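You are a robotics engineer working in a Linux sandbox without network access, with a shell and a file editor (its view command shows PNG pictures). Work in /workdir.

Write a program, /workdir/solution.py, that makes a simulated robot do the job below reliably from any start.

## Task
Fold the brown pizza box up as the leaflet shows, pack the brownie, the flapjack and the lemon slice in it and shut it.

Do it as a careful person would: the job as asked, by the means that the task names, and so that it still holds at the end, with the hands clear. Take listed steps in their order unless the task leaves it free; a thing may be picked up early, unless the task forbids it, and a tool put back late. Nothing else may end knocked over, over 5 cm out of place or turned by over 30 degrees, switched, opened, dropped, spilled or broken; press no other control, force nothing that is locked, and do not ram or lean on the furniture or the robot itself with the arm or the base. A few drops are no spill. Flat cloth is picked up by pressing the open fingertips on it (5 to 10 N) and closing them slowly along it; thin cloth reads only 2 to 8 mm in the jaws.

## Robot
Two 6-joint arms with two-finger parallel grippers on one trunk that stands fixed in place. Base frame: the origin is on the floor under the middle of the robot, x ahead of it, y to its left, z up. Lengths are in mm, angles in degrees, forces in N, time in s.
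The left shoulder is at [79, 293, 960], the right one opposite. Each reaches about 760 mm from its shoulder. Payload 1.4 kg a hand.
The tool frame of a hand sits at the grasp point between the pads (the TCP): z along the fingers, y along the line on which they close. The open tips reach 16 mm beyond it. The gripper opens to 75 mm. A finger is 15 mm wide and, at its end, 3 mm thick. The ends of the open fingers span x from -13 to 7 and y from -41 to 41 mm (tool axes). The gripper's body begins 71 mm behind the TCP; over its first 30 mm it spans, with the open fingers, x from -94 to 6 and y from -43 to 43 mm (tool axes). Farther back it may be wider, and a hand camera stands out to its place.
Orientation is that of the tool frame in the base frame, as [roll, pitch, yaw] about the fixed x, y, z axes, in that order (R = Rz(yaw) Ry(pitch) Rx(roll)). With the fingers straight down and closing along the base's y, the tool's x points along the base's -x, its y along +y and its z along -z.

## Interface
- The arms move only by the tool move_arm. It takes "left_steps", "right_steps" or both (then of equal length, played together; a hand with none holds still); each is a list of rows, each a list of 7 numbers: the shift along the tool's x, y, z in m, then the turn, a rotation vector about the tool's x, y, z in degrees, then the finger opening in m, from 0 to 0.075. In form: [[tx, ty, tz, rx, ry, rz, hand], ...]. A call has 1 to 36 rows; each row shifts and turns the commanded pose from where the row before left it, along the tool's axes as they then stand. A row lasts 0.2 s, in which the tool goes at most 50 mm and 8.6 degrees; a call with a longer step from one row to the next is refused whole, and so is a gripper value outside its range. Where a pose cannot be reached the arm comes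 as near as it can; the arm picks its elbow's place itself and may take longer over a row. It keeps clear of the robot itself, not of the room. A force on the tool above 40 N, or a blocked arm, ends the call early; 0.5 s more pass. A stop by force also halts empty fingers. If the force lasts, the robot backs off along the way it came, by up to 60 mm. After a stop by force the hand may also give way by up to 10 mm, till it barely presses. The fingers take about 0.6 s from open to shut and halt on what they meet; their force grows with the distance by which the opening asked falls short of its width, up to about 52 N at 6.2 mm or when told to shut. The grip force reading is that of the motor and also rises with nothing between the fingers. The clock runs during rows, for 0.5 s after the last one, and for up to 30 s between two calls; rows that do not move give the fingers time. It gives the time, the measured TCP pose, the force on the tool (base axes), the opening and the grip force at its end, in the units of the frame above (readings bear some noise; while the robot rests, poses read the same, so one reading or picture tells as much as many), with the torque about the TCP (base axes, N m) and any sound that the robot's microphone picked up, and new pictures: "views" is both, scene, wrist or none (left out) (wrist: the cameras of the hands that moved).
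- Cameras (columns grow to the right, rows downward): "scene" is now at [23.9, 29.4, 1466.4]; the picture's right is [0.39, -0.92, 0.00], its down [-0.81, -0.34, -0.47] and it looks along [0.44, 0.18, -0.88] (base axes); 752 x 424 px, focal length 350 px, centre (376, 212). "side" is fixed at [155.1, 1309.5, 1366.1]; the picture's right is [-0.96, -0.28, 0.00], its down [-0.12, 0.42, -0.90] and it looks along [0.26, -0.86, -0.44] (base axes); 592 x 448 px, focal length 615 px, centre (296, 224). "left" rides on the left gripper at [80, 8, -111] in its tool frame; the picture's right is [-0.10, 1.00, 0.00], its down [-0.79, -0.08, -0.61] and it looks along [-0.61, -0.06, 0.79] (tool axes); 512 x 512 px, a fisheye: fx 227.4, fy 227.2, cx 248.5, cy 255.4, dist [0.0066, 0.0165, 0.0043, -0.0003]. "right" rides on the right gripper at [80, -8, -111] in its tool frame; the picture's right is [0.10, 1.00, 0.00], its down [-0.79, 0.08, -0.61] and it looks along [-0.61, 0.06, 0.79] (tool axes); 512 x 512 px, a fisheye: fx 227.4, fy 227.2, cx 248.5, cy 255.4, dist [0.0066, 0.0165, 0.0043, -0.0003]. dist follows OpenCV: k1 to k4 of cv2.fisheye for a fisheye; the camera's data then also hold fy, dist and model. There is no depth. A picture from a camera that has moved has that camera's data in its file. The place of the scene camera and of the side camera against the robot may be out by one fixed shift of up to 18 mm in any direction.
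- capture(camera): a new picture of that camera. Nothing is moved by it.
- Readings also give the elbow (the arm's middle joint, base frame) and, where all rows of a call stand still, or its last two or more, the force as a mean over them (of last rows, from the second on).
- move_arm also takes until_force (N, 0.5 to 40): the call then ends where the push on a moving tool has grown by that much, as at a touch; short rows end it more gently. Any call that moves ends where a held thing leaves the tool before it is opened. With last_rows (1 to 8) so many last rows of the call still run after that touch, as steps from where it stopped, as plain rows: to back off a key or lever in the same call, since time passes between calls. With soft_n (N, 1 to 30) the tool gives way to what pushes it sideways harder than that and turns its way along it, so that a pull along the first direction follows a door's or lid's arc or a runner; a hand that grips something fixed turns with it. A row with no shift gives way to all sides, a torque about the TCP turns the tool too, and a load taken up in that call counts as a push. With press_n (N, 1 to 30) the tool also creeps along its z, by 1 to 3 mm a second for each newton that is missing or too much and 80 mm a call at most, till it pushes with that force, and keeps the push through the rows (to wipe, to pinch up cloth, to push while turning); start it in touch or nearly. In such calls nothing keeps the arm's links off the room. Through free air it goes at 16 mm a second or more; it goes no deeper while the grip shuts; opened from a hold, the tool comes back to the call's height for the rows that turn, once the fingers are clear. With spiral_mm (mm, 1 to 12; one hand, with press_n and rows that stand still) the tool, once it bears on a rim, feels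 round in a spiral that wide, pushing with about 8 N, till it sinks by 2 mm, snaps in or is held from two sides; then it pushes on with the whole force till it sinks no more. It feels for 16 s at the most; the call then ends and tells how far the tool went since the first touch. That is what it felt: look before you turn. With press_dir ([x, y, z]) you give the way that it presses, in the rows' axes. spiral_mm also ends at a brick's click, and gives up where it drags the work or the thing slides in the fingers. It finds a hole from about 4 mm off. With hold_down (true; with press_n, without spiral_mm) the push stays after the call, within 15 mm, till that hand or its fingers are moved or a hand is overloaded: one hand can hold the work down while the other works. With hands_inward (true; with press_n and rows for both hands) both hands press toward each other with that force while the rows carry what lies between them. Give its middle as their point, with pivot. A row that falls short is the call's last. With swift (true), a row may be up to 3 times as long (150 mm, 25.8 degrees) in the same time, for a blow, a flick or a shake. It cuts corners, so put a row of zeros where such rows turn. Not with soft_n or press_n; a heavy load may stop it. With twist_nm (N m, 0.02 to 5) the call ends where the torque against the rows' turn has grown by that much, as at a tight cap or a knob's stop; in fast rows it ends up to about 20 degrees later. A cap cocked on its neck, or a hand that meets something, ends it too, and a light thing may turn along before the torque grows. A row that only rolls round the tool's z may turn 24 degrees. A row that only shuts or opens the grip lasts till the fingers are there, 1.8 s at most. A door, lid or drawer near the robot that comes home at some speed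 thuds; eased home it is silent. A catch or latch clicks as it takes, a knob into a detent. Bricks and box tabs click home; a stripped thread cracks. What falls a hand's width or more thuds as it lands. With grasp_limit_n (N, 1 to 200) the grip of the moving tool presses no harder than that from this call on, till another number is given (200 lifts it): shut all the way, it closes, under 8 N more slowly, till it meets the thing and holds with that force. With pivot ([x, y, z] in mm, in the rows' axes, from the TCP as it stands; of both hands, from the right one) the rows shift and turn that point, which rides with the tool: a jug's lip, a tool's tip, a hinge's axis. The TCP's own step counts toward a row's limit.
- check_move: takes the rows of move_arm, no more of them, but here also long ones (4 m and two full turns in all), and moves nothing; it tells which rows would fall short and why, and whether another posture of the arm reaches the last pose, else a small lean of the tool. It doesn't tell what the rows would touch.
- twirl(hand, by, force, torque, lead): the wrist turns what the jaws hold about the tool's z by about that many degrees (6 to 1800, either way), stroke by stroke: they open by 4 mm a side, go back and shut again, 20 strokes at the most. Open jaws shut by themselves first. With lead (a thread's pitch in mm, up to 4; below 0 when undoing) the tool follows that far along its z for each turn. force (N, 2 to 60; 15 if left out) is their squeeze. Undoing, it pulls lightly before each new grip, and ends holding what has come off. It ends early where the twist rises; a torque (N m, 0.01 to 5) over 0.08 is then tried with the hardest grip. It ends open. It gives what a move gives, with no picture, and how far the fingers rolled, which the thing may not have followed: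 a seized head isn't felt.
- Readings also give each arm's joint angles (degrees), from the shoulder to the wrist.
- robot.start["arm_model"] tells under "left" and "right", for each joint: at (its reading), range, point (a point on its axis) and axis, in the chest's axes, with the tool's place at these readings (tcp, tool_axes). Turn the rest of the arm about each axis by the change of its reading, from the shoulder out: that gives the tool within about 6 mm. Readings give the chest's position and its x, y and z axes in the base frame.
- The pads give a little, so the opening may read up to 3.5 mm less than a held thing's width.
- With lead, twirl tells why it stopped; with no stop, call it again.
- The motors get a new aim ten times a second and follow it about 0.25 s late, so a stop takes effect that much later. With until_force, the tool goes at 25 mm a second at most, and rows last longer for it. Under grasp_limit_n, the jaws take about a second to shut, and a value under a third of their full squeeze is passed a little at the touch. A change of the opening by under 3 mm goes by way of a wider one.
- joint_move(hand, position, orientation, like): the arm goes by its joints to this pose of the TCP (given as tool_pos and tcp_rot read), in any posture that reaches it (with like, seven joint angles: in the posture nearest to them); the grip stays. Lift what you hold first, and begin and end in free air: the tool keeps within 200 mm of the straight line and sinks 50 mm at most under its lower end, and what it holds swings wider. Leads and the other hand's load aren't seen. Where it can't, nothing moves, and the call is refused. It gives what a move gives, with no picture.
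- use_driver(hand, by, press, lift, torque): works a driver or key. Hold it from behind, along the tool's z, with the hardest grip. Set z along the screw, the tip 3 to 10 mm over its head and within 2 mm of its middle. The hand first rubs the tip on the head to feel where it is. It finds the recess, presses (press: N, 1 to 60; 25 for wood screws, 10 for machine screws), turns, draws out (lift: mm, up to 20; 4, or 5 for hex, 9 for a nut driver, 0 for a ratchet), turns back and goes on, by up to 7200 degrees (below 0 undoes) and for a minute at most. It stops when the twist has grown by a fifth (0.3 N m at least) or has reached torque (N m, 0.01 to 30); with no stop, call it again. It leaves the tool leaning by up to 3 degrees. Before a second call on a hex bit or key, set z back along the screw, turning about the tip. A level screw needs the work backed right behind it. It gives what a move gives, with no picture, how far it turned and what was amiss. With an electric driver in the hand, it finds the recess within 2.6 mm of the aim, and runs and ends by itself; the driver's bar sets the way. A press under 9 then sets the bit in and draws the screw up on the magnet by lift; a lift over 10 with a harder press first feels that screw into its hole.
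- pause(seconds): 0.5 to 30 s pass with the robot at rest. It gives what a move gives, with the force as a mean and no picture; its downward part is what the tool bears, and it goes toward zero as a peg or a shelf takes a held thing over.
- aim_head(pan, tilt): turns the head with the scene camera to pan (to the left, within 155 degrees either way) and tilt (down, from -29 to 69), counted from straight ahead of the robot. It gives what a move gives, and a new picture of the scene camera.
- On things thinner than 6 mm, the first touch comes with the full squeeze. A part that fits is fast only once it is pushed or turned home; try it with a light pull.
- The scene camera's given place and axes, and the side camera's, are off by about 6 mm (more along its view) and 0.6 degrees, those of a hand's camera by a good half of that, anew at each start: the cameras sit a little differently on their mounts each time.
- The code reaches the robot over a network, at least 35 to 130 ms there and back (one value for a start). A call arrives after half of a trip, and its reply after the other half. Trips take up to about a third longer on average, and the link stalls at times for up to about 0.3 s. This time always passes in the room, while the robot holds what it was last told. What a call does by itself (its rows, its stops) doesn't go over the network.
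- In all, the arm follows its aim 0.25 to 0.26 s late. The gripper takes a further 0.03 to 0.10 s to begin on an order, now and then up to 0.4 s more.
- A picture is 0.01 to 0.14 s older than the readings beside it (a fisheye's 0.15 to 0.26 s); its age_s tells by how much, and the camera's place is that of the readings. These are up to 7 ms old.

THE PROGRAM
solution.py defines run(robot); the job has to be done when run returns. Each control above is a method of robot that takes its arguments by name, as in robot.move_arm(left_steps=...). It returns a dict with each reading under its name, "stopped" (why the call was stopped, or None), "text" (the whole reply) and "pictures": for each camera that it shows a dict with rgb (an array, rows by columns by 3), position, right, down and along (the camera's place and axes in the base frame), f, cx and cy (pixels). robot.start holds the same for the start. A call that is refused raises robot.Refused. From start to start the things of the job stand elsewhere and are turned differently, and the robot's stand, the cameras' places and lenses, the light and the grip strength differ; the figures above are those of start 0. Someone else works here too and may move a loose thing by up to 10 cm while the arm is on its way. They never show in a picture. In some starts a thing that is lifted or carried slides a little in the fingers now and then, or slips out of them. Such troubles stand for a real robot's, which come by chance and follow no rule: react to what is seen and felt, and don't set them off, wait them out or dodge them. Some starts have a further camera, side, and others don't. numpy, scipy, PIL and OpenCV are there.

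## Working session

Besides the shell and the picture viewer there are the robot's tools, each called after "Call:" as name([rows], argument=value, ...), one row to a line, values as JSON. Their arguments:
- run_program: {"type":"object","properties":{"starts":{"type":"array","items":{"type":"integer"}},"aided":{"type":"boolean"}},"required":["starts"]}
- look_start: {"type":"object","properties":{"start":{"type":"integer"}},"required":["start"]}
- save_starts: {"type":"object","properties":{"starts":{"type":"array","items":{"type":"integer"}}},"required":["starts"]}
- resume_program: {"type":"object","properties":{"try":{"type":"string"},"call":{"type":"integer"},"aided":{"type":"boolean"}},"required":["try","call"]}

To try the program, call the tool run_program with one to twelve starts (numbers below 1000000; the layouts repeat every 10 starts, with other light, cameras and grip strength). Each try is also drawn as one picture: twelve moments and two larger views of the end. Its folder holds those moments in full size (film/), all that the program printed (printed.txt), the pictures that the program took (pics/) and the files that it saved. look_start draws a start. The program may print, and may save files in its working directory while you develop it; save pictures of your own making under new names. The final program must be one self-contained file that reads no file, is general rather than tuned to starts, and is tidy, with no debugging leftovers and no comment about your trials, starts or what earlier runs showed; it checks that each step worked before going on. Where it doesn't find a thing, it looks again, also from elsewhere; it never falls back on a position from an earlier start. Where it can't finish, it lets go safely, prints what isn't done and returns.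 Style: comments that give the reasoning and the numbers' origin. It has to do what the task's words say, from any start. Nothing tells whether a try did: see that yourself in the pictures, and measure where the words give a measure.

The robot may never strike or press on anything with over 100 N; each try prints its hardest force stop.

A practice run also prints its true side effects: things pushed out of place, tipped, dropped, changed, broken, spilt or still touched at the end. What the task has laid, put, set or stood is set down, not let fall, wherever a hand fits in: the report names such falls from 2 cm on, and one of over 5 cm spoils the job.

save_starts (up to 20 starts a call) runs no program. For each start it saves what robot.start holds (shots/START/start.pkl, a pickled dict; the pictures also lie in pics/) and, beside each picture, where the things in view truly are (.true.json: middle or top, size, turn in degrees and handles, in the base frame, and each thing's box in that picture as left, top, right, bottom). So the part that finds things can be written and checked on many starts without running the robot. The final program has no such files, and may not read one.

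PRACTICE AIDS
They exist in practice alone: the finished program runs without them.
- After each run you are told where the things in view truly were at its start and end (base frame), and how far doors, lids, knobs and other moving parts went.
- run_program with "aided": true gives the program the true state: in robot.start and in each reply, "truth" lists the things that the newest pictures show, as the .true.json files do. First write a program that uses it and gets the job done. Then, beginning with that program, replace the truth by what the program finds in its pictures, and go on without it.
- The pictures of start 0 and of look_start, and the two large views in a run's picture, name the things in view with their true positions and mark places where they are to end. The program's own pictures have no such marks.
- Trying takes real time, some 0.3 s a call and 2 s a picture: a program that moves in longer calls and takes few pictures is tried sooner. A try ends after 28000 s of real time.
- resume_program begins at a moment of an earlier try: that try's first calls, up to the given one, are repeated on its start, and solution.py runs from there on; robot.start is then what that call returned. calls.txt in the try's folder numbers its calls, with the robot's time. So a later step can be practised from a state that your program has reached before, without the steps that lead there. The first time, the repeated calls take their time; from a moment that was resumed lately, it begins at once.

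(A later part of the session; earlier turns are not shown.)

```bash
cd /workdir/dev; cat f_fold.py
```

```text
# ---------------------------------------------------------------- folding the base

EARS_PLACE = (415, 112, 2)


def fold_axes(box, name, lean, flip=1, pitch=0.0):
    """Jaws across a crease, fingers square to the parent panel, then leaning the way that it folds."""
    _, A, _, N = crease(box, name)
    return turn(A * lean) @ frame(-N, A * flip) @ turn((0, pitch, 0))


def lowest(R, gap=0.0):
    """How far the lowest corner of the fingers' ends lies below their middle."""
    return max(-(R @ vec(x, y, 0))[2] for x in (-6, 7) for y in (-gap / 2 - 3, gap / 2 + 3))


class Flap:
    """Poses of shut fingers at the free edge of a flap that swings up about a crease of the base."""

    def __init__(self, box, name, length, along, flip, pitch=0.0):
        self.box, self.name, self.length, self.flip, self.pitch = box, name, length, flip, pitch
        self.C, self.A, self.O, _ = crease(box, name, along)
        self.force = 245 / length
        self.under = min(length / 5.5, 25)

    def way(self, angle, tilt, under=0.0, off=0.0, z=0.0, inward=0.0, fold=0.0, down=0.0, **more):
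        d = turn(self.A * angle) @ self.O
        n = np.cross(self.A, d)
        p = self.C + self.length * d - FACE * n - under * (UP if angle < 90 else d) + (off + 3) * self.O + z * UP
        pitch = self.pitch * min((p[2] - TABLE) / 85, 1)
        return Way(p, fold_axes(self.box, self.name, tilt, self.flip, pitch), 0, push=fold * n - inward * d - down * UP, **more)


class Folder(Eyes):
    astride = False      # whether the right fingers have the unlocked roll between them

    def least_lean(self, hand, points, roll=0.0, aside=0.0):
        """The least lean from the shoulder at which a hand gets to all the points with room to spare."""
        for lean in np.arange(0, 61, 2.0):
            if all(self.arms[hand].solve(p, hand_axes(hand, p, lean, aside, roll))[1] > 14 for p in points):
                return lean
        raise Failed('the %s hand cannot reach %s' % (hand, np.round(points[0])))

    def slide(self, goal, press=8.0):
        start = self.box.place
        goal = goal + np.clip(0.25 * (goal - start), (-5, -5, -5), (5, 5, 5))
        boxes = [Box(*place) for place in np.linspace(start, goal, int(self.box.distance(goal) / 8) + 2)]
        hover, come, drag, leave = {}, {}, {}, {}
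        near = (-40, -170) if self.box.angles['front'] + self.curl() < 15 else (-25, -55)      # on the front flap while it lies flat
        for hand, spot in (('left', (8, 128, FACE)), ('right', (*near, FACE))):
            points = [b.at(*spot) for b in boxes]
            lean = self.least_lean(hand, [p + 80 * UP for p in points])
            axes = [hand_axes(hand, p, lean) for p in points]
            points = [p + lowest(R) * UP for p, R in zip(points, axes)]
            hover[hand] = Way(points[0] + 80 * UP, axes[0], 0, free=True)
            come[hand] = [Way(points[0] + 8 * UP, axes[0], speed=20), Way(points[0], axes[0], speed=4), Way(points[0], axes[0], push=-press * UP)]
            drag[hand] = [Way(p, R, push=press * (0.45 * unit(p - o) - UP)) for p, o, R in zip(points[1:], points, axes[1:])]
            drag[hand].append(Way(points[-1], axes[-1], push=-press * UP))
            leave[hand] = [Way(points[-1], axes[-1]), Way(points[-1] + 90 * UP, axes[-1])]
        self.move(**hover, rest=2)
        self.confirm('left')
        self.move(**come)
        self.move(**drag, rest=2)
        self.box.place = goal
        for h in HANDS: where(self, h, 'slid')   #D
        self.move(**leave)
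        self.park('right')

    def bring(self, *goal, within=12):
        self.insist('sliding the box', lambda: self.box.distance(goal) < within, lambda: self.slide(vec(*goal)), self.look)

    def hold(self, hand, spot, out, aside=0.0, roll=0.0, press=16.0, gap=0.0, loose=True):
        """Pins the blank to the table with the fingers' ends."""
        p = self.box.at(*spot, FACE)
        R = hand_axes(hand, p, out, aside, roll)
        p = p + lowest(R, gap) * UP
        self.move(**{hand: Way(p + 85 * UP, R, gap, free=True)}, rest=2)
        if loose:
            self.confirm(hand)
        self.pin = hand, p, R, press
        self.move(**{hand: [Way(p + 8 * UP, R, speed=25), Way(p, R, speed=4), Way(p, R, push=-press * UP)]})

    def brace(self, force):
        """The pinning hand's order for taking a sideways force as well."""
        hand, p, R, press = self.pin
        return {hand: Way(p, R, push=force - press * UP)}

    def unpin(self):
        (hand, p, R, _), self.pin = self.pin, None
        self.move(**{hand: [Way(p, R), Way(p + 85 * UP, R)]})
        self.park(hand)

    def bears(self, hand, flap):
        """Whether the fingers still push on the flap: once they slip off, the arm catches up with its order."""
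        arm = self.arms[hand]
        LOG('   bears', (links(hand, arm.q)[2] - links(hand, arm.told)[2]) @ flap.O)   #D
        return (links(hand, arm.q)[2] - links(hand, arm.told)[2]) @ flap.O > 8

    def back_off(self, hand, flap):
        p, R = self.arms[hand].pose()
        self.move(**{hand: [Way(p, R), Way(p + 25 * UP, R), flap.way(0, 0, off=12, z=p[2] - TABLE + 25)]}, **self.brace(0 * UP))

    def lift_edge(self, hand, flap, end, until, rise, least, shove=9.5):
        """Runs the fingers' ends along the table into the edge of a flat flap, and draws the edge up by friction:
        as if to the angle `until`, and on from there till the soft arm has really got to the angle `least`."""
        way = end.way

        def up(t):
            return way(t, 7, z=min(t / 2, rise), inward=shove, fold=0.8 * end.force * min(t / 12, 0.9 + t / 180))
        self.move(**{hand: [way(0, 7, off=9, z=70, free=True), way(0, 7, off=9, z=8, speed=20)]})
        self.settle(hand, within=2)
        self.move(**{hand: [way(0, 7, off=8, speed=4), way(0, 7, off=8, down=3), way(0, 7, down=3, inward=1, speed=4)]}, rest=0)
        self.move(**{hand: way(0, 7, down=2.5, inward=shove)}, **self.brace(shove / 3 * flap.O))
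        where(self, hand, 'engaged')   #D
        self.move(**{hand: [up(t) for t in np.linspace(0, until, 15)[1:]]})
        for t in range(until + 3, until + 16, 3):
            tip = self.arms[hand].pose()[0] - end.C
            if np.degrees(np.arctan2(tip[2], tip @ end.O)) < least:
                where(self, hand, 'more')   #D
                self.move(**{hand: up(t)})
        where(self, hand, 'lifted'); show(self, 'lifted', hand)   #D
        if self.bears(hand, flap):
            angle = np.degrees(np.arcsin(min((self.arms[hand].pose()[0] - end.C)[2] / end.length, 1)))
            self.move(**{hand: [way(angle, 7, fold=0.4 * end.force), way(angle / 2, 3, off=12)]}, **self.brace(0 * UP))
        else:
            self.back_off(hand, flap)

    def scoop(self, hand, flap, end, lift, lifted):
        """Gets a flat flap up to about 55 degrees. Friction on its edge lifts `end`, the flap or its last
        part, far enough for a crease to take a set; then the fingers come again, behind the edge."""
        way, inward = flap.way, 2.5 + 0.85 * flap.force
        for attempt in range(4):
            if lifted and not attempt:
                self.move(**{hand: way(0, -5, off=10, z=70, free=True)})
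            else:
                self.lift_edge(hand, flap, end, *lift)
            self.move(**{hand: [way(0, -5, off=10, z=10, speed=15), way(0, -5, off=8, down=1, speed=5), way(0, -5, down=1, speed=6),
                                way(0, -5, down=1, inward=inward)]}, **self.brace(0.4 * inward * flap.O))
            where(self, hand, 'under'); show(self, '', hand)   #D
            self.move(**{hand: [way(t, -5, min(flap.under, t), inward=inward * np.interp(t, (20, 45), (1, 0.6)),
                                    fold=flap.force * np.clip((t - 9) / 15, 0, 1)) for t in range(6, 55, 4)]})
            where(self, hand, 'second'); show(self, 'second', hand)   #D
            if self.bears(hand, flap):
                return
            self.back_off(hand, flap)
        raise Failed('the %s would not come up' % flap.name)

    def push_home(self, hand, toward, most):
        """Pushes harder until the tip has got as far as it was told to. The arm gives about 5 mm a newton."""
        arm = self.arms[hand]
        (p, R), push, more = arm.aim, arm.push[:3], 0
        for _ in range(4):
            short = -self.miss(hand) @ toward
            if short < 1.5 or more >= most:
                break
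            more = min(more + 0.3 + 0.2 * short, most)
            self.move(**{hand: Way(p, R, push=push + more * toward)})

    def raise_side(self, name, hand, along, flip, pin):
        flap, first = Flap(self.box, name, 53.2, along, flip), self.box.angles[name]
        way = flap.way
        self.move(**{hand: way(0, 5, off=12, z=100, free=True)})
        self.hold(*pin)
        if first < 40:
            self.scoop(hand, flap, flap, (42, 4, 0), first > 9)
            self.move(**{hand: [way(t, -5, 8, inward=max(0, (75 - t) / 10), fold=4.6) for t in np.arange(60, 125, 8)]})
        else:      # a side that has been up before pushes back like a spring
            self.move(**{hand: [way(first, -5, 14, off=18, z=45), way(first, -5, 14, off=18, speed=15)]
                         + [way(t, -5, np.interp(t, (100, 124), (14, 10)), fold=4.6 * min((t - first) / 55, 1)) for t in np.linspace(first, 124, 9)]})
        where(self, hand, 'over'); show(self, 'over', hand)   #D
        self.move(**{hand: [way(t, -5, 8, fold=4.6 + (t - 122) / 25) for t in range(130, 149, 6)]}, **self.brace(1.5 * flap.O))
        self.push_home(hand, turn(flap.A * 238) @ flap.O, 4)
        where(self, hand, 'home'); show(self, 'home', hand)   #D
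        self.call('pause', seconds=10)
        self.move(**{hand: [way(t, -5, 8, fold=(t - 80) / 20) for t in (135, 115, 95)] + [way(80, -5, 5, off=8), way(80, -2, off=8, z=50)]},
                  **self.brace(0 * UP))
        self.park(hand)
        self.unpin()
        # Its ears have been bent outward a little, against the table.
        self.box.angles.update({name: 87, 'front ear' + name[-1]: -8, 'back ear' + name[-1]: -8})

    def sides_place(self):
        """Turned so that each hand gets at one side; the near side's edge needs the table under it."""
        return max(417, self.edge + 95), 130, 38

    def place_blank(self):
        """The second survey is made where the folding will be done, so the arms are known best there."""
        self.bring(*self.sides_place())
        self.survey(POSTURES)

    def fold_sides(self):
        for name, how in (('side-', ('right', -72, 1, ('left', (8, -72), 27, -27, -23))),
                          ('side+', ('left', 70, -1, ('right', (-2, 70), 28, -3, -95)))):
            def step():
                self.bring(*self.sides_place())
                self.raise_side(name, *how)
            self.insist('raising a side', lambda: self.box.angles[name] > 82, step, lambda: self.look(name))
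            mark(self, name)   #D

    def push_ear(self, hand, name, roll, until=143):
        C, A, O, N = crease(self.box, name)
        C = C + A * (TABLE + 20 - C[2]) / A[2]
        R = hand_axes(hand, C, self.least_lean(hand, [C + 50 * turn(A * t) @ O + 40 * UP for t in (-30, 30, 90, 145)], roll), 0, roll)
        outer = -np.sign(R[:, 1] @ N)
        corners = [R @ vec(7, outer * y, -h) for h in (0, 28) for y in (15, 18 + 0.27 * h)]

        def way(angle, force=0.0, z=0.0, **more):
            d = turn(A * angle) @ O
            n = np.cross(A, d)
            r = np.interp(angle, (30, 90), (48, 43))
            return Way(C + r * d - (max(n @ c for c in corners) + FACE) * n - (d @ corners[0]) * d + z * UP, R, 30, push=force * n, **more)
        first = self.box.angles[name] - 16
        self.move(**{hand: [way(first, z=50, free=True), way(first, z=40)]})
        self.settle(hand, within=2)
        self.move(**{hand: [way(first, speed=15)] + [way(t, np.clip((t - first - 12) / 8, 0, 1.8)) for t in np.linspace(first + 10, until, 19)]})
        where(self, hand, name); show(self, '', hand)   #D
        self.call('pause', seconds=8)
        self.move(**{hand: [way(until - 25, 1), way(95), way(65), way(65, z=55)]})

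    def stand_corner(self, hand, name, roll):
        """Folding an ear pushes its side outward; a push on their corner stands it up again."""
        C, A, O, N = crease(self.box, name)
        inward = unit(N * (1, 1, 0))
        p = C + A * (TABLE + 20 - C[2]) / A[2] + 16 * UP - 6 * O - 7 * inward
        R = hand_axes(hand, p, self.least_lean(hand, [p - 35 * inward + 45 * UP, p + 45 * UP], roll), 0, roll)
        # The fingers come down 35 mm outside, which clears a side that has been pushed down to 50 degrees.
        self.move(**{hand: [Way(p - 35 * inward + 40 * UP, R, 0, free=True), Way(p - 35 * inward, R, speed=15), Way(p, R, speed=8),
                            Way(p + 5 * inward, R, push=3.5 * inward)]}, rest=4)
        where(self, hand, 'nudge'); show(self, '', hand)   #D
        self.move(**{hand: [Way(p - 15 * inward, R), Way(p - 15 * inward + 45 * UP, R)]})

    def fold_ears(self):
        # The check looks from the box's other end: from straight above, an ear is only a line.
        for end, hand, rolls, pin, y in (('back ear', 'left', (-75, -100), ('right', (0, -82), 27), -60),
                                         ('front ear', 'right', (90, 100), ('left', (0, 75), 20), 25)):
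            def amiss():
                return [(s, roll) for s, roll in zip('+-', rolls) if self.box.angles[end + s] < 75 or self.box.angles['side' + s] < 80]

            def step():
                self.bring(*EARS_PLACE)
                self.hold(*pin, press=19, gap=70)
                for s, roll in amiss():
                    if self.box.angles[end + s] < 75:
                        self.push_ear(hand, end + s, roll)
                    self.stand_corner(hand, end + s, roll)
                    self.box.angles.update({end + s: 88, 'side' + s: 85})
                self.park(hand)
                self.unpin()
            self.insist('folding the ears in', lambda: not amiss(), step, lambda: self.look(end + '+', end + '-', y=y))
            mark(self, end)   #D

    def clicks(self):
        return self.heard.count('click')

    def curl(self):
        return self.box.angles['top'] + self.box.angles['inner']

    def pinch(self, hand, way, come, first, gap=60):
        """Brings the fingers round a flap's edge, by way of the angles `come`, and shuts them on it."""
        self.move(**{hand: [way(t, 48, gap, free=t == come[0]) for t in come]})
        self.settle(hand, within=2)
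        self.move(**{hand: [way(first, 14, speed=20), way(first, speed=4)]})      # a fast hand would overshoot by 5 mm
        self.move(**{hand: way(first, gap=0)}, rest=4)
        fingers(self, hand, 'pinched'); show(self, '', hand)   #D
        if self.arms[hand].opening < 0.6:
            self.move(**{hand: way(first, 48)})
            raise Failed('the fingers did not get the card')

    def straighten_front(self):
        """A strip that has curled in an earlier go would only curl further under a push. So it is pinched,
        stood upright, and let spring back."""
        box = self.box

        def way(state, out=0.0, gap=None, **more):
            front, curl = state
            now = box.moved(front=front, top=curl, inner=0)
            R = fold_axes(box, 'front', np.clip(front + curl - 90, -42, 5), 1, -12)
            return Way(now.point('inner', -12, -184)[0] - out * R[:, 2], R, gap, **more)
        first = box.angles['front'], self.curl()
        self.pinch('right', way, [first], first, 44)
        self.move(right=[way(state, speed=8, push=min(state[0] / 25, 3) * box.R[:, 1]) for state in np.linspace(first, (90, -10), 16)[1:]])
        fingers(self, 'right', 'straight'); show(self, '', 'right', True)   #D
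        self.call('pause', seconds=6)
        self.move(right=[way(state) for state in np.linspace((90, -10), (38, 10), 8)[1:]])
        self.release('right', way((38, 10), gap=30))
        self.move(right=way((38, 10), 48))
        show(self, 'let go', 'right', True)   #D
        box.angles.update(front=31, top=min(first[1] / 2, 30), inner=0)

    def raise_front(self):
        """Stands the front wall against the ears, by the far edge of the strip that hangs on it.
        Returns how far the strip then leans over."""
        box, flap = self.box, Flap(self.box, 'front', 111, -12, 1, -15)
        first, last, lean = 60, 90, 0
        if self.curl() > 40:
            self.straighten_front()
        if box.angles['front'] + self.curl() < 40:
            self.scoop('right', flap, Flap(box.moved(front=0, top=0), 'inner', 51.1, -12, 1), (50, 9, 55), box.angles['front'] + self.curl() > 15)
        else:      # it has sprung back from an earlier go, and stands in an arch
            edge = box.point('inner', -12, -207.6)[0] - flap.C
            flap = Flap(box, 'front', np.linalg.norm(edge), -12, 1, -15)
            first = np.degrees(np.arctan2(edge[2], edge @ flap.O))
            last, lean = first + 90 - box.angles['front'], self.curl()
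            self.move(right=[flap.way(first, -5, 15, off=28, z=50, free=True), flap.way(first, -5, 15, off=28, speed=15)])
        self.move(right=[flap.way(t, -5, 22, inward=np.interp(t, (40, 60, 80), (2.5, 2, 0)), fold=2.0) for t in np.linspace(first, last, 7)])
        where(self, 'right', 'up'); show(self, 'up', 'right'); mark(self, 'G'); induce(self, 'up')   #D
        return lean

    def roll_over(self, first):
        """One finger's back leads the inner wall over; the jaws open so that the other stays outside the front wall."""
        (C, A, O, _), arm = crease(self.box, 'front', -12), self.arms['right']

        def way(t):
            d, n = turn(A * t) @ UP, turn(A * t) @ -O
            # The finger starts low on the 51 mm strip, as the soft arm may run ahead and off its edge.
            lead = C + WALL * UP + 6.9 * turn(A * t / 2) @ UP + np.interp(t, (30, 75), (29, 37)) * d - FACE * n
            tilt = np.interp(t, (0, 60, 90, 120, 160), (-5, -25, -25, -14, 0))
            inward = turn(A * tilt) @ -O
            lead = lead - np.interp(t, (70, 110), (3, 0)) * inward
            gap = max(((C - lead) @ O + FACE) / cosd(tilt) + np.interp(t, (0, 30, 55, 88, 115), (0, 26, 30, 15, 0)), 0)
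            push = np.interp(t, (0, 15, 70), (2, 4.4, 5.2)) * (max(cosd(t), 0.1) * -O - 1.15 * sind(t) * UP)
            return Way(lead - gap / 2 * inward, fold_axes(self.box, 'front', tilt, 1, np.interp(t, (60, 150), (-15, -7.5))), gap, 6, push)
        for part in np.array_split(np.arange(7.5, 151, 7.5), 5):
            if part[-1] > first:
                self.move(right=[way(t) for t in part if t > first])
                if part[-1] > 80:
                    self.push_home('right', -UP, 8)
                fingers(self, 'right', part[-1]); show(self, '', 'right'); induce(self, part[-1])   #D
                if part[-1] == 60 and max(self.miss('right') @ O, -self.miss('right')[2]) > 11:
                    raise Failed('the finger slipped off the inner wall')
            if part[-1] == 90:      # from here on the box is to centre itself in the jaws
                self.astride = True
                self.unpin()
        # The tabs have to ride over the floor, and that takes the whole grip at the inner wall's very edge.
        # With 32 mm between them the fingers get down there before the tabs touch.
        for _ in range(3):
            p, R = arm.pose()[0], way(180).R
            p = vec(*(p - (32 - arm.opening) / 2 * O)[:2], TABLE + CARD + 1)
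            self.move(right=Way(p, R, 32, speed=4, push=-7 * UP), rest=2)
            self.push_home('right', -UP, 8)
            fingers(self, 'right', 'low'); show(self, '', 'right')   #D
            self.move(right=[Way(p, R, push=-UP), Way(p + 6 * O, R, 18, speed=2), Way(p + 10 * O, R, 0)], rest=7)
            fingers(self, 'right', 'squeezed'); show(self, '', 'right'); mark(self, 'H')   #D
            if arm.opening < 11:
                break
        if not 6 < arm.opening < 11:
            raise Failed('the inner wall did not close on the ears')
        self.box.angles.update({'front': 90, 'top': 80, 'inner': 100}, **{n: 90 for n in CREASES if 'side' in n or 'ear' in n})

    def lock_roll(self):
        """Begins with the roll in the jaws. The tabs lie over their slots only while it is squeezed, so the
        fingers slide down it with a light grip, and their friction draws the inner wall down."""
        arm = self.arms['right']
        (p, R), self.astride = arm.pose(), True
        high, low = vec(*p[:2], TABLE + 24), vec(*p[:2], TABLE + 4)
        self.hold('left', (0, 62), 10, -18, press=10, loose=False)      # or the light box would rise with the fingers
        for _ in range(2):
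            if arm.pose()[0][2] < TABLE + 15:
                self.release('right', Way(arm.pose()[0], R, 26), grasp_limit_n=200)
                self.move(right=Way(high, R, speed=8, push=UP))
                self.move(right=Way(high, R, 0), rest=4)
            fingers(self, 'right', 'high'); show(self, '', 'right', True); induce(self, 'high')   #D
            # The grip is eased in two steps, so that the hand does not drop.
            for goal, grip in ((high, 200), (high, 20), (low, 16)):
                if goal is high or self.clicks() < 2:
                    self.move(right=Way(goal, R, push=-18 * UP, speed=4), rest=5, grasp_limit_n=grip)
                    fingers(self, 'right', 'slid'); show(self, '', 'right', True)   #D
            self.move(right=Way(arm.pose()[0], R), rest=2)
            if self.clicks() > 1:
                break
        self.unpin()
        self.leave_roll()
        show(self, 'open', 'right', True)   #D
        return vec(*p[:2], TABLE + 58)

    def leave_roll(self):
        """The outer finger stays near the wall and the inner one swings wide. Between narrower jaws, an inner
        wall that springs up again would wedge, and the hand would take the box along."""
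        arm, self.astride = self.arms['right'], False
        (p, R), gap = arm.pose(), max(arm.opening, 22)
        self.release('right', Way(p, R, gap), grasp_limit_n=200)
        p = p + (75 - gap) / 2 * self.box.R[:, 1] + 4 * UP
        self.release('right', Way(p, R, 75, speed=6))
        self.move(right=Way(vec(*p[:2], TABLE + 115) - 35 * self.box.R[:, 0], R, speed=20))

    def put_down(self):
        if self.astride:
            self.leave_roll()

    def press_roll(self, top):
        """Sets the shut fingers across the roll's top and bears down, for tabs that have caught but not clicked."""
        arm, Y = self.arms['right'], self.box.R[:, 1]
        top, across = top + Y, frame(-UP, -Y) @ turn((12, 0, 0))
        self.move(right=[Way(top + 65 * UP, across, 0), Way(top + 8 * UP, across, speed=20)])
        self.settle('right', within=1)
        self.move(right=[Way(top, across, speed=3), Way(top, across, push=-4 * UP)])
        fingers(self, 'right', 'on top')   #D
        top = arm.pose()[0]
        for force in (12, 19):
            self.move(right=Way(top, across, push=-force * UP), rest=6)
            fingers(self, 'right', force)   #D
            if self.clicks() > 1:
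                break
        self.move(right=[Way(top, across), Way(top + 45 * UP, across)])

    def wall_way(self, z, **more):
        """The right hand's pose over the rolled wall."""
        return Way(self.box.at(-10, -93.2, z), self.box.R @ frame(-UP, (-1, 0, 0)) @ turn((0, -18, 0)), **more)

    def grip_wall(self, z):
        self.move(right=self.wall_way(110, gap=45, free=True), rest=2)
        self.box = self.confirm('right')
        self.move(right=self.wall_way(66))
        self.settle('right', within=2)
        self.move(right=self.wall_way(z, speed=15))
        self.settle('right', within=1.5)
        self.move(right=self.wall_way(z, gap=0), rest=4)
        fingers(self, 'right', 'wall')   #D
        if not 5 < self.arms['right'].opening < 12:
            raise Failed('the fingers did not get the front wall')

    def look_at_front(self):
        """From any one place the inner wall may be seen edge-on, so a loose one is looked at from two."""
        if self.clicks() > 1:
            return self.look()
        self.move(right=self.look_way('right', self.box.at(0, -190, 180)), rest=2)
        self.look('front', hand='right', also=[self.hand_view('right')])

    def fold_front(self):
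        def step():
            if self.curl() > 165:
                self.grip_wall(24)
                top = self.lock_roll()
                if self.clicks() < 2:
                    self.press_roll(top)
            else:
                self.fold_ears()
                self.bring(*EARS_PLACE, within=22)
                self.hold('left', (0, 50), 10, gap=70)
                self.roll_over(self.raise_front())
                self.lock_roll()
            self.park('right')
        self.insist('locking the front wall', lambda: self.clicks() > 1 and self.curl() > 165, step, self.look_at_front)
```

```bash
cd /workdir/dev; cat g_lid.py b_box.py
```

```text
# ---------------------------------------------------------------- the lid

class Lidder(Folder):
    holding = False      # whether the right hand has the front wall in its jaws
    rock = 0.0           # how far that hand has tipped it; the box itself sags back by up to 4 degrees

    def take_wall(self, z=18.5):
        if not self.holding:
            self.grip_wall(z)
            self.holding = True

    def leave_wall(self):
        p, R = self.arms['right'].aim
        self.release('right', Way(p, R, 35))
        self.move(right=Way(p + 70 * UP, R))
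        self.holding = False

    def put_down(self):
        level = self.carried(self.box.place, 0, speed=5) if self.holding and self.rock else None
        self.holding, self.rock, self.box = False, 0.0, self.box and self.box.moved(rock=0.0)
        if level:
            self.move(right=level)
        super().put_down()

    def carried(self, place, rock, **more):
        """The right hand's pose once it has taken the box to a place."""
        (p, R), now, then = self.arms['right'].aim, self.box.moved(rock=self.rock), self.box.moved(place, rock=rock)
        return Way(then.at(*now.local(p)), then.R @ now.R.T @ R, **more)

    def carry(self, *place, rock=0.0):
        """Slides the box by its front wall, and rocks it forward to bring the lid higher."""
        box = self.box
        n = int(max(box.distance(place) / 12, abs(rock - self.rock) / 2)) + 2
        self.move(right=[self.carried(x[:3], x[3]) for x in np.linspace((*box.place, self.rock), (*place, rock), n)[1:]])
        self.box, self.rock = box.moved(place, rock=rock), rock
        if self.arms['right'].opening < 5:
            self.holding = False
            raise Failed('the box slipped out of the fingers')

    def high_way(self, x, y, gap=75):
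        """The left hand above the half-raised lid."""
        p = vec(x, y, 1030)
        return Way(p, hand_axes('left', p, 32), gap, free=True)

    def look_at_lid(self, *unsure):
        """Sees the lid from the side, with the left hand's camera. If less than two thirds of the outline
        fit, the back wall may have sunk: all its angles are tried, and then other places to look from."""
        def fits():
            for x, y in ((330, 290), (350, 340), (330, 230)):
                self.move(left=self.high_way(x, y), rest=2)
                view = self.hand_view('left')
                yield self.fit_box([view], unsure)
                if 'back' not in unsure:
                    yield self.fit_box([view], ('back', *unsure))
        boxes = []
        for box in filter(None, fits()):
            boxes.append(box)
            if box.sure > 2 / 3:
                break
        if not boxes:
            raise Failed('the lid is not where it was')
        self.box = max(boxes, key=lambda box: box.sure)
        versus(self, 'lid')   #D

    def behind_lid(self, back, lid, reach, off=0.0, force=0.0, **more):
        """The left fingers on the lid's outer face, so far from its crease. While the lid is low,
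        its edge rides on their sloping back."""
        box, slope = self.box, back + lid
        p, P = box.moved(back=back, lid=lid).point('lid', 0, 149.5 + reach, -FACE - np.interp(slope, (10, 50, 85), (19, 9, 2)) - off)
        R = fold_axes(box, 'back', np.interp(slope, (40, 90, 160), (-45, -38, -45)), -1, np.interp(reach, (160, 200), (-15, -25)))
        return Way(p, R, 0, push=force * P[:, 2], **more)

    def flap_way(self, box, flap, along, out=0.0, gap=None, fold=0.0, twist=0.0, **more):
        """The left fingers on the lid's flap from its free edge, or `out` mm short of that. They end 20 mm
        from its crease: any nearer, the inner one would wedge against the lid once the flap is folded."""
        C, A, O, N = crease(box, 'flap', along)
        d = turn(A * flap) @ O
        return Way(C + (20 + out) * d, frame(-d, -A) @ turn((0, -29, 0)), gap, push=fold * (N + O / 2), twist=twist * A, **more)

    def raise_lid(self):
        """A push on the lid's edge would bend the lid's own crease as soon as the back wall's. So the fingers
        pinch the flap and keep it bent back by 10 degrees, which takes that much load off the lid's crease."""
        box = self.box
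        back, lid, flap, rock = (box.angles[n] for n in ('back', 'lid', 'flap', 'rock'))
        self.pinch('left', lambda t, *a, **more: self.flap_way(box, t, -30, *a, **more), [flap + 10], flap + 10)

        def way(t, lid, flap=-10.0, rock=0.0, **more):
            return self.flap_way(box.moved(back=t, lid=lid, rock=rock), flap, -30, **more)
        # The box comes level again while the wall rises its first 40 degrees; the lid gives 8 degrees under the load.
        shares = np.linspace(0, 1, 17)[1:]
        self.move(left=[way(back + (50 - back) * k, lid + (8 - lid) * min(4 * k, 1), flap + 10 - (flap + 20) * min(4 * k, 1), rock * (1 - k),
                            fold=1.6 * min(4 * k, 1), twist=-0.2 * min(4 * k, 1)) for k in shares],
                  right=[self.carried(box.place, self.rock * (1 - k)) for k in shares], rest=0)
        self.rock = box.angles['rock'] = 0.0
        fingers(self, 'left', 'half up'); where(self, 'left'); show(self, '', 'left', True)   #D
        self.move(left=[way(t, 8, fold=1.7, twist=-0.2) for t in np.linspace(50, 90, 13)[1:]] + [way(90, 18, fold=2.2, twist=-0.2, speed=10)])
        fingers(self, 'left', 'lid up'); where(self, 'left'); show(self, '', 'scene', True)   #D
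        self.call('pause', seconds=15)
        self.move(left=[way(t, t / 9, -t / 18) for t in range(85, 34, -5)])
        self.release('left', way(36, 3, 0, gap=38))
        self.move(left=way(36, 3, 0, out=50))

    def slope(self):
        return self.box.angles['back'] + self.box.angles['lid']

    def lid_stands(self):
        """Let go, the upright wall springs back to 30 or 40 degrees. From under 15, a push would only bend the lid."""
        return self.box.angles['back'] > 15 and self.slope() > 30

    def raise_back(self):
        unsure = ('back', 'flap') if self.box.angles['flap'] > 10 else ('back',)

        def step():
            self.take_wall()
            # Rocked by 18 degrees, the flat lid ends 14 cm above the table, where the left hand gets round it.
            self.carry(430, 52, 8, rock=np.clip(18 - self.slope() / 2, 0, 18))
            self.look_at_lid()
            self.raise_lid()
            self.box.angles.update(back=36, lid=3)
        self.insist('raising the back wall', self.lid_stands, step, lambda: self.look_at_lid(*unsure))
        mark(self, 'J')   #D

    def bend(self, way, come, first, until, rests):
        """Pinches a flap of the lid, turns it well past its place and holds it there till the crease has set."""
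        self.pinch('left', way, come, first)
        self.move(left=[way(t, twist=0.25) for t in np.linspace(first, until, 17)[1:]])
        fingers(self, 'left', 'over'); show(self, '', 'left')   #D
        if self.arms['left'].opening < 0.6:
            raise Failed('the card slipped out of the fingers')
        self.call('pause', seconds=8)
        self.move(left=[way(t) for t in np.linspace(until, rests, 8)[1:]])
        self.release('left', way(rests, gap=38))
        self.move(left=way(rests, 50))

    def fold_wing(self, name, slope, come):
        self.take_wall()
        self.carry(440, 30, 45, rock=np.clip(slope - self.slope(), 0, 18))
        self.look_at_lid()
        box, first = self.box, self.box.angles[name]

        def way(t, out=0.0, gap=None, twist=0.0, **more):
            C, A, O, _ = crease(box, name, 51)
            along = box.point('lid', 0, 0)[1][:, 1]
            d = turn(A * t) @ O
            R = frame(-along * cosd(22) - d * sind(22), -d)
            return Way(C + 33 * d - out * R[:, 2], R, gap, twist=twist * A, **more)
        self.bend(way, [t for t in come if t > first] + [first], first, 153, 90)
        box.angles[name] = 89

    def turn_to_flap(self, *unsure):
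        """Turns the flap toward the left hand, whose camera then sees the near wing as well."""
        self.take_wall()
        self.carry(435, 95, -12, rock=np.clip(47 - self.slope(), 0, 10))
        self.look_at_lid(*unsure)

    def fold_flap(self):
        self.turn_to_flap()
        box, first = self.box, self.box.angles['flap'] + 10

        def way(t, *a, **more):
            if not a and deep: a = (-15,)   #D
            return self.flap_way(box.moved(back=box.angles['back'] - np.interp(t, (50, 110), (0, 10))), t, -20, *a, **more)
        deep = induced(self, 'deep')   #D
        self.bend(way, [first], first, 130, 70)
        box.angles['flap'] = 68

    def fold_lid_edges(self):
        for name, rests, fold, look in (('wing+', 89, lambda: self.fold_wing('wing+', 47, ()), self.look_at_lid),
                                        ('wing-', 89, lambda: self.fold_wing('wing-', 56, (75, 50, 25)), self.turn_to_flap),
                                        ('flap', 68, self.fold_flap, self.look_at_lid)):
            def folded():
                return self.box.angles[name] > rests - 16

            def step():
                self.raise_back()
                if not folded():
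                    fold()
            self.insist("folding the lid's " + name[:4], lambda: folded() and self.lid_stands(), step, lambda: look(name))
            self.box.angles[name] = rests      # surer than the picture, which shows it nearly edge-on
            mark(self, name)   #D

    def stop_way(self, tilt, z, gap, off=0.0):
        box = self.box
        R = fold_axes(box, 'back', tilt, -1, -18)
        return Way(box.at(-10, -98 - off, z) + gap / 2 * turn(box.R[:, 0] * tilt) @ box.R[:, 1], R, gap)

    def lower_lid(self):
        """The left fingers get behind the lid and push it up and over, to 35 degrees short of shut."""
        box, stop, Y = self.box, self.stop_way, self.box.R[:, 1]

        def behind(state, **more):
            return self.behind_lid(*state, np.interp(sum(state), (95, 125), (158, 95)), **more)
        start = vec(box.angles['back'], box.angles['lid'])
        # The lid's crease gives a sixth of what the wall's does. Beyond a slope of 112 degrees the flap would meet the right hand.
        half = start + vec(1, 1 / 6) * min(90 - start[0], (112 - start.sum()) * 6 / 7)
        first = behind(start, off=25)
        self.move(left=[self.high_way(*(first.p + 50 * Y)[:2], 0), Way(first.p + 45 * Y + 35 * UP, first.R, free=True), first])
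        self.move(left=[behind(state, force=min((state[0] - start[0]) / 10, 1.7)) for state in np.linspace(start, half, 10)])
        where(self, 'left', 'up'); show(self, '', 'right', True)   #D
        # The right hand turns out of the lid's way about its outer finger, which stays as a stop.
        self.holding = False
        self.move(right=[stop(0, 27, 30), stop(5, 42, 36), stop(25, 44, 36), stop(48, 44, 36)])
        self.move(left=[behind(state, force=2.0) for state in np.linspace(half, (90, 55), 7)[1:]])
        where(self, 'left', 'half'); show(self, '', 'right', True); mark(self, 'N'); induce(self, 'half')   #D

    def tuck(self):
        box, stop = self.box, self.stop_way
        X, Y = box.R[:, 0], box.R[:, 1]
        right = self.arms['right']

        def astride(lid, flap, **more):
            """The right fingers astride the lid's front edge: one on the lid, one on the flap."""
            now = box.moved(back=90, lid=lid, flap=flap)
            upper = now.point('lid', 0, 333 - 30, -FACE - 1)[0]
            lower = now.point('flap', 0, 333 + 34, -FACE - 1)[0]
            return Way((upper + lower) / 2, frame(-np.cross(X, upper - lower), -X) @ turn((0, -22, 0)),
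                       np.linalg.norm(upper - lower), **more)
        self.move(right=[stop(48, 48, 36, 20), stop(45, 70, 50, 70)])
        self.move(left=self.behind_lid(90, 60, 95, force=2.2))
        flap = box.angles['flap']
        w = astride(63, flap)
        self.move(right=[Way(w.p - 45 * w.R[:, 2] - 40 * Y, w.R, w.gap), Way(w.p - 30 * w.R[:, 2], w.R)])
        self.settle('right', within=2)
        self.hand_view('right')   #D
        self.move(right=astride(63, flap, speed=8, push=-1.2 * UP))
        fingers(self, 'right', 'astride'); show(self, '', 'scene', True)   #D
        p, R = self.arms['left'].aim
        fence, F = box.at(0, 96.6 + FACE + 7, 25), fold_axes(box, 'back', -5, -1, -10)
        self.move(left=[Way(p + 30 * UP, R), Way(fence + 30 * Y + 70 * UP, F), Way(fence + 20 * Y, F), Way(fence, F, speed=6, push=-Y)])
        where(self, 'left', 'fence'); show(self, '', 'scene', True); mark(self, 'O')   #D
        fence, push, brace = self.arms['left'].pose()[0], -1.2 * UP, -Y
        steps = [(63, t) for t in np.linspace(flap, 118, 7)[1:]] + [(63, 118), (67, 118), (71, 116), (75, 113), (78, 110), (80, 108)]
        for lid, t in steps:
            self.move(right=astride(lid, t, push=push, speed=6), left=Way(fence, F, push=brace - (push @ Y) * Y))
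            LOG('   ', lid, round(t), 'push', push @ box.R, 'miss', self.miss('right') @ box.R, 'L', self.miss('left') @ box.R); show(self, '', 'right')   #D
            push = push - 0.7 * right.force_for(self.miss('right'))
            push = push * min(1, 13 / np.linalg.norm(push))
            brace = brace - 0.5 * self.arms['left'].force_for(self.miss('left'))
        fingers(self, 'right', 'in'); mark(self, 'P')   #D
        # The lower finger steps back; the upper one pushes the lid home.
        w = astride(81, 108)
        tip = w.p + w.gap / 2 * w.R[:, 1] * np.sign(w.R[:, 1] @ Y)
        R = fold_axes(box, 'back', 15, -1, -20)
        off = 28 * R[:, 1] * np.sign(R[:, 1] @ Y)
        self.move(right=Way(tip - off, R, 56, push=-3 * UP, speed=6), left=Way(fence, F, push=-2 * Y))
        fingers(self, 'right', 'free'); show(self, '', 'right')   #D
        tip[2] = TABLE + 56
        self.move(right=[Way(tip - off, R, push=-4 * UP, speed=6), Way(tip - off, R, push=-8 * UP)])
        fingers(self, 'right', 'home'); show(self, '', 'right')   #D
        self.call('pause', seconds=10)
        self.move(left=[Way(fence + 15 * Y, F), Way(fence + 25 * Y + 100 * UP, F)])
        self.move(right=[Way(tip - off, R), Way(tip - off + 100 * UP, R, speed=10)])
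        box.angles.update(back=90, lid=90, flap=90)

    def shut(self):
        def step():
            if self.slope() > 100:
                raise Failed('the lid is stuck half shut')
            self.take_wall(27)
            self.carry(max(420, self.edge + 105), 90, 5)
            self.look_at_lid()
            self.lower_lid()
            self.tuck()
            self.park(*HANDS)
        self.insist('shutting the lid', lambda: self.slope() > 172 and self.box.sure > 0.75, step, lambda: self.look_at_lid('back'), 3)


# ---------------------------------------------------------------- the box

CARD = 2.9
FACE = CARD / 2
BASE_W, BASE_L, WALL = 91.6, 96.6, 53.0


def whole(half):
    return half + [(-x, y) for x, y in half[::-1]]


def make_panels():
    """The flat blank in its own frame: x across, y from the front wall to the lid, z up from
    the card's middle. Each panel: its parent, a point on its crease, the crease's axis (a
    positive turn folds it up), and its outline, anticlockwise."""
    P = {'base': (None, (0, 0), (0, 0), whole([(91.6, -96.6), (91.6, 96.6)])),
         'front': ('base', (0, -96.6), (-1, 0), whole([(91.6, -149.6), (91.6, -96.6)])),
         'top': ('front', (0, -149.6), (-1, 0), whole([(88.5, -156.5), (88.5, -149.6)])),
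         'inner': ('top', (0, -156.5), (-1, 0), whole([(34, -207.6), (34, -210.7), (68, -210.7), (68, -207.6),
                                                      (86.7, -207.6), (88.5, -156.5)])),
         'back': ('base', (0, 96.6), (1, 0), whole([(90.3, 96.6), (90.3, 149.5)])),
         'lid': ('back', (0, 149.5), (1, 0), whole([(87, 149.5), (87, 333)])),
         'flap': ('lid', (0, 333), (1, 0), whole([(82.4, 333), (70.8, 378.8)]))}
    for name, s in (('+', 1), ('-', -1)):
        def own(points):
            return [(s * x, y) for x, y in points][::s]
        P['side' + name] = ('base', (91.6 * s, 0), (0, -s), own([(91.6, -93.1), (144.8, -93.1), (144.8, 93.1), (91.6, 93.1)]))
        P['front ear' + name] = ('side' + name, (0, -93.1), (-1, 0),
                                 own([(93.5, -153.2), (133.2, -153.2), (142.9, -133.7), (142.9, -93.1), (93.5, -93.1)]))
        P['back ear' + name] = ('side' + name, (0, 93.1), (1, 0),
                                own([(93.5, 93.1), (142.9, 93.1), (142.9, 133.7), (133.2, 153.4), (93.5, 153.4)]))
        P['wing' + name] = ('lid', (87 * s, 0), (0, -s), own([(87, 156), (99, 160.5), (111, 169), (122.5, 185),
                                                              (132.5, 205), (132.5, 310), (87, 326.8)]))
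    return {n: (parent, vec(*at, 0), vec(*axis, 0), np.c_[np.array(line, float), np.zeros(len(line))])
            for n, (parent, at, axis, line) in P.items()}


PANELS = make_panels()
CREASES = [n for n in PANELS if n != 'base']


def panel_poses(angles):
    """Each panel's turn and shift from the flat blank, in the box's frame."""
    out = {'base': (np.eye(3), np.zeros(3))}
    for name in CREASES:
        parent, at, axis, _ = PANELS[name]
        R, t = out[parent]
        Q = turn(axis * angles[name])
        out[name] = (R @ Q, R @ (at - Q @ at) + t)
    return out


def family(name):
    """The numbers of the panels that turn with a crease."""
    return [list(PANELS).index(name)] + [k for child in CREASES if PANELS[child][0] == name for k in family(child)]


class Faces:
    """A thing's flat faces, and points along their outlines with the outward direction at each."""

    def __init__(self, lines, thickness, step):
        self.lines, self.half, self.hulls = lines, thickness / 2, []
        face, at, out = [], [], []
        for k, line in enumerate(lines):
            self.hulls.append(ConvexHull(line[:, :2]).equations)
            for a, b in zip(line, np.roll(line, -1, 0)):
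                length = np.linalg.norm(b - a)
                for t in np.linspace(3.5, length - 3.5, max(2, int(length / step))) if length > 12 else ():
                    face.append(k)
                    at.append(a + (b - a) * t / length)
                    out.append(np.cross(b - a, UP) / length)
        self.face, self.at, self.out = np.array(face), np.array(at), np.array(out)


class Thing:
    """Something on the table: its place (x, y, yaw) and the angles of its creases, if any."""

    def __init__(self, x, y, yaw):
        self.place, self.angles = vec(x, y, yaw), {}

    def moved(self, place=None, **angles):
        """The same thing at another place, or with some creases at other angles."""
        other = copy.copy(self)
        other.place, other.angles = vec(*(self.place if place is None else place)), {**self.angles, **angles}
        return other

    def corners(self):
        return [line @ R.T + t for line, R, t in zip(self.faces.lines, *self.poses())]

    def distance(self, place):
        """How far it lies from a place; a degree counts as 2 mm, as it does 115 mm from the middle."""
        return np.linalg.norm((self.place - place) * (1, 1, 2))


class Box(Thing):
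    """The box. Besides its creases' angles it has one more, 'rock': how far it is tipped forward about
    the foot of its front wall."""
    faces = Faces([line for _, _, _, line in PANELS.values()], CARD, 5.0)
    foot = vec(0, -BASE_L - FACE, -FACE)
    name = 'card'
    sure = 0.0      # the share of its outline that had edges under it when it was last seen

    def __init__(self, x, y, yaw):
        super().__init__(x, y, yaw)
        self.angles = dict.fromkeys((*CREASES, 'rock'), 0.0)

    @property
    def R(self):
        return turn(UP * self.place[2]) @ turn((self.angles['rock'], 0, 0))

    def at(self, *p):
        """A point of the box's frame in the room."""
        return vec(*self.place[:2], TABLE + FACE) + turn(UP * self.place[2]) @ self.foot + self.R @ (p - self.foot)

    def local(self, p):
        return (p - self.at(0, 0, 0)) @ self.R

    def poses(self):
        R, t = map(np.array, zip(*panel_poses(self.angles).values()))
        return self.R @ R, t @ self.R.T + self.at(0, 0, 0)

    def point(self, name, x, y, z=0.0):
        """A point of the flat blank in the room, and its panel's axes."""
        R, t = panel_poses(self.angles)[name]
        return self.at(*(R @ vec(x, y, z) + t)), self.R @ R


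CAKE = vec(100, 40, 21)


class Cake(Thing):
    """A slice: a block whose length lies along its yaw."""
    faces = Faces([np.c_[whole([(a / 2, -b / 2), (a / 2, b / 2)]), np.zeros(4)]
                   for a, b in CAKE[[[0, 1], [0, 2], [0, 2], [2, 1], [2, 1]]]], 0.0, 4.0)
    sides = np.array([turn(v) for v in ((0, 0, 0), (90, 0, 0), (-90, 0, 0), (0, 90, 0), (0, -90, 0))])

    def __init__(self, name, x, y, yaw, floor=TABLE):
        super().__init__(x, y, yaw)
        self.name, self.floor = name, floor

    def poses(self):
        R = turn(UP * self.place[2])
        return R @ self.sides, (self.sides[:, :, 2] * CAKE / 2) @ R.T + vec(*self.place[:2], self.floor + CAKE[2] / 2)


def crease(box, name, along=0.0):
    """A crease in the room: the point `along` mm from its middle (counted in the blank's x or y),
    its axis, and the parent panel's outward direction and normal."""
    parent, at, axis, line = PANELS[name]
    R, t = panel_poses(box.angles)[parent]
    run = abs(axis)
    on = line[np.linalg.norm(np.cross(line - at, axis), axis=1) < 0.1] @ run
    p = at + run * ((on.min() + on.max()) / 2 + along)
    return box.at(*(R @ p + t)), box.R @ R @ axis, box.R @ R @ np.cross(UP, axis), box.R @ R @ UP
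```

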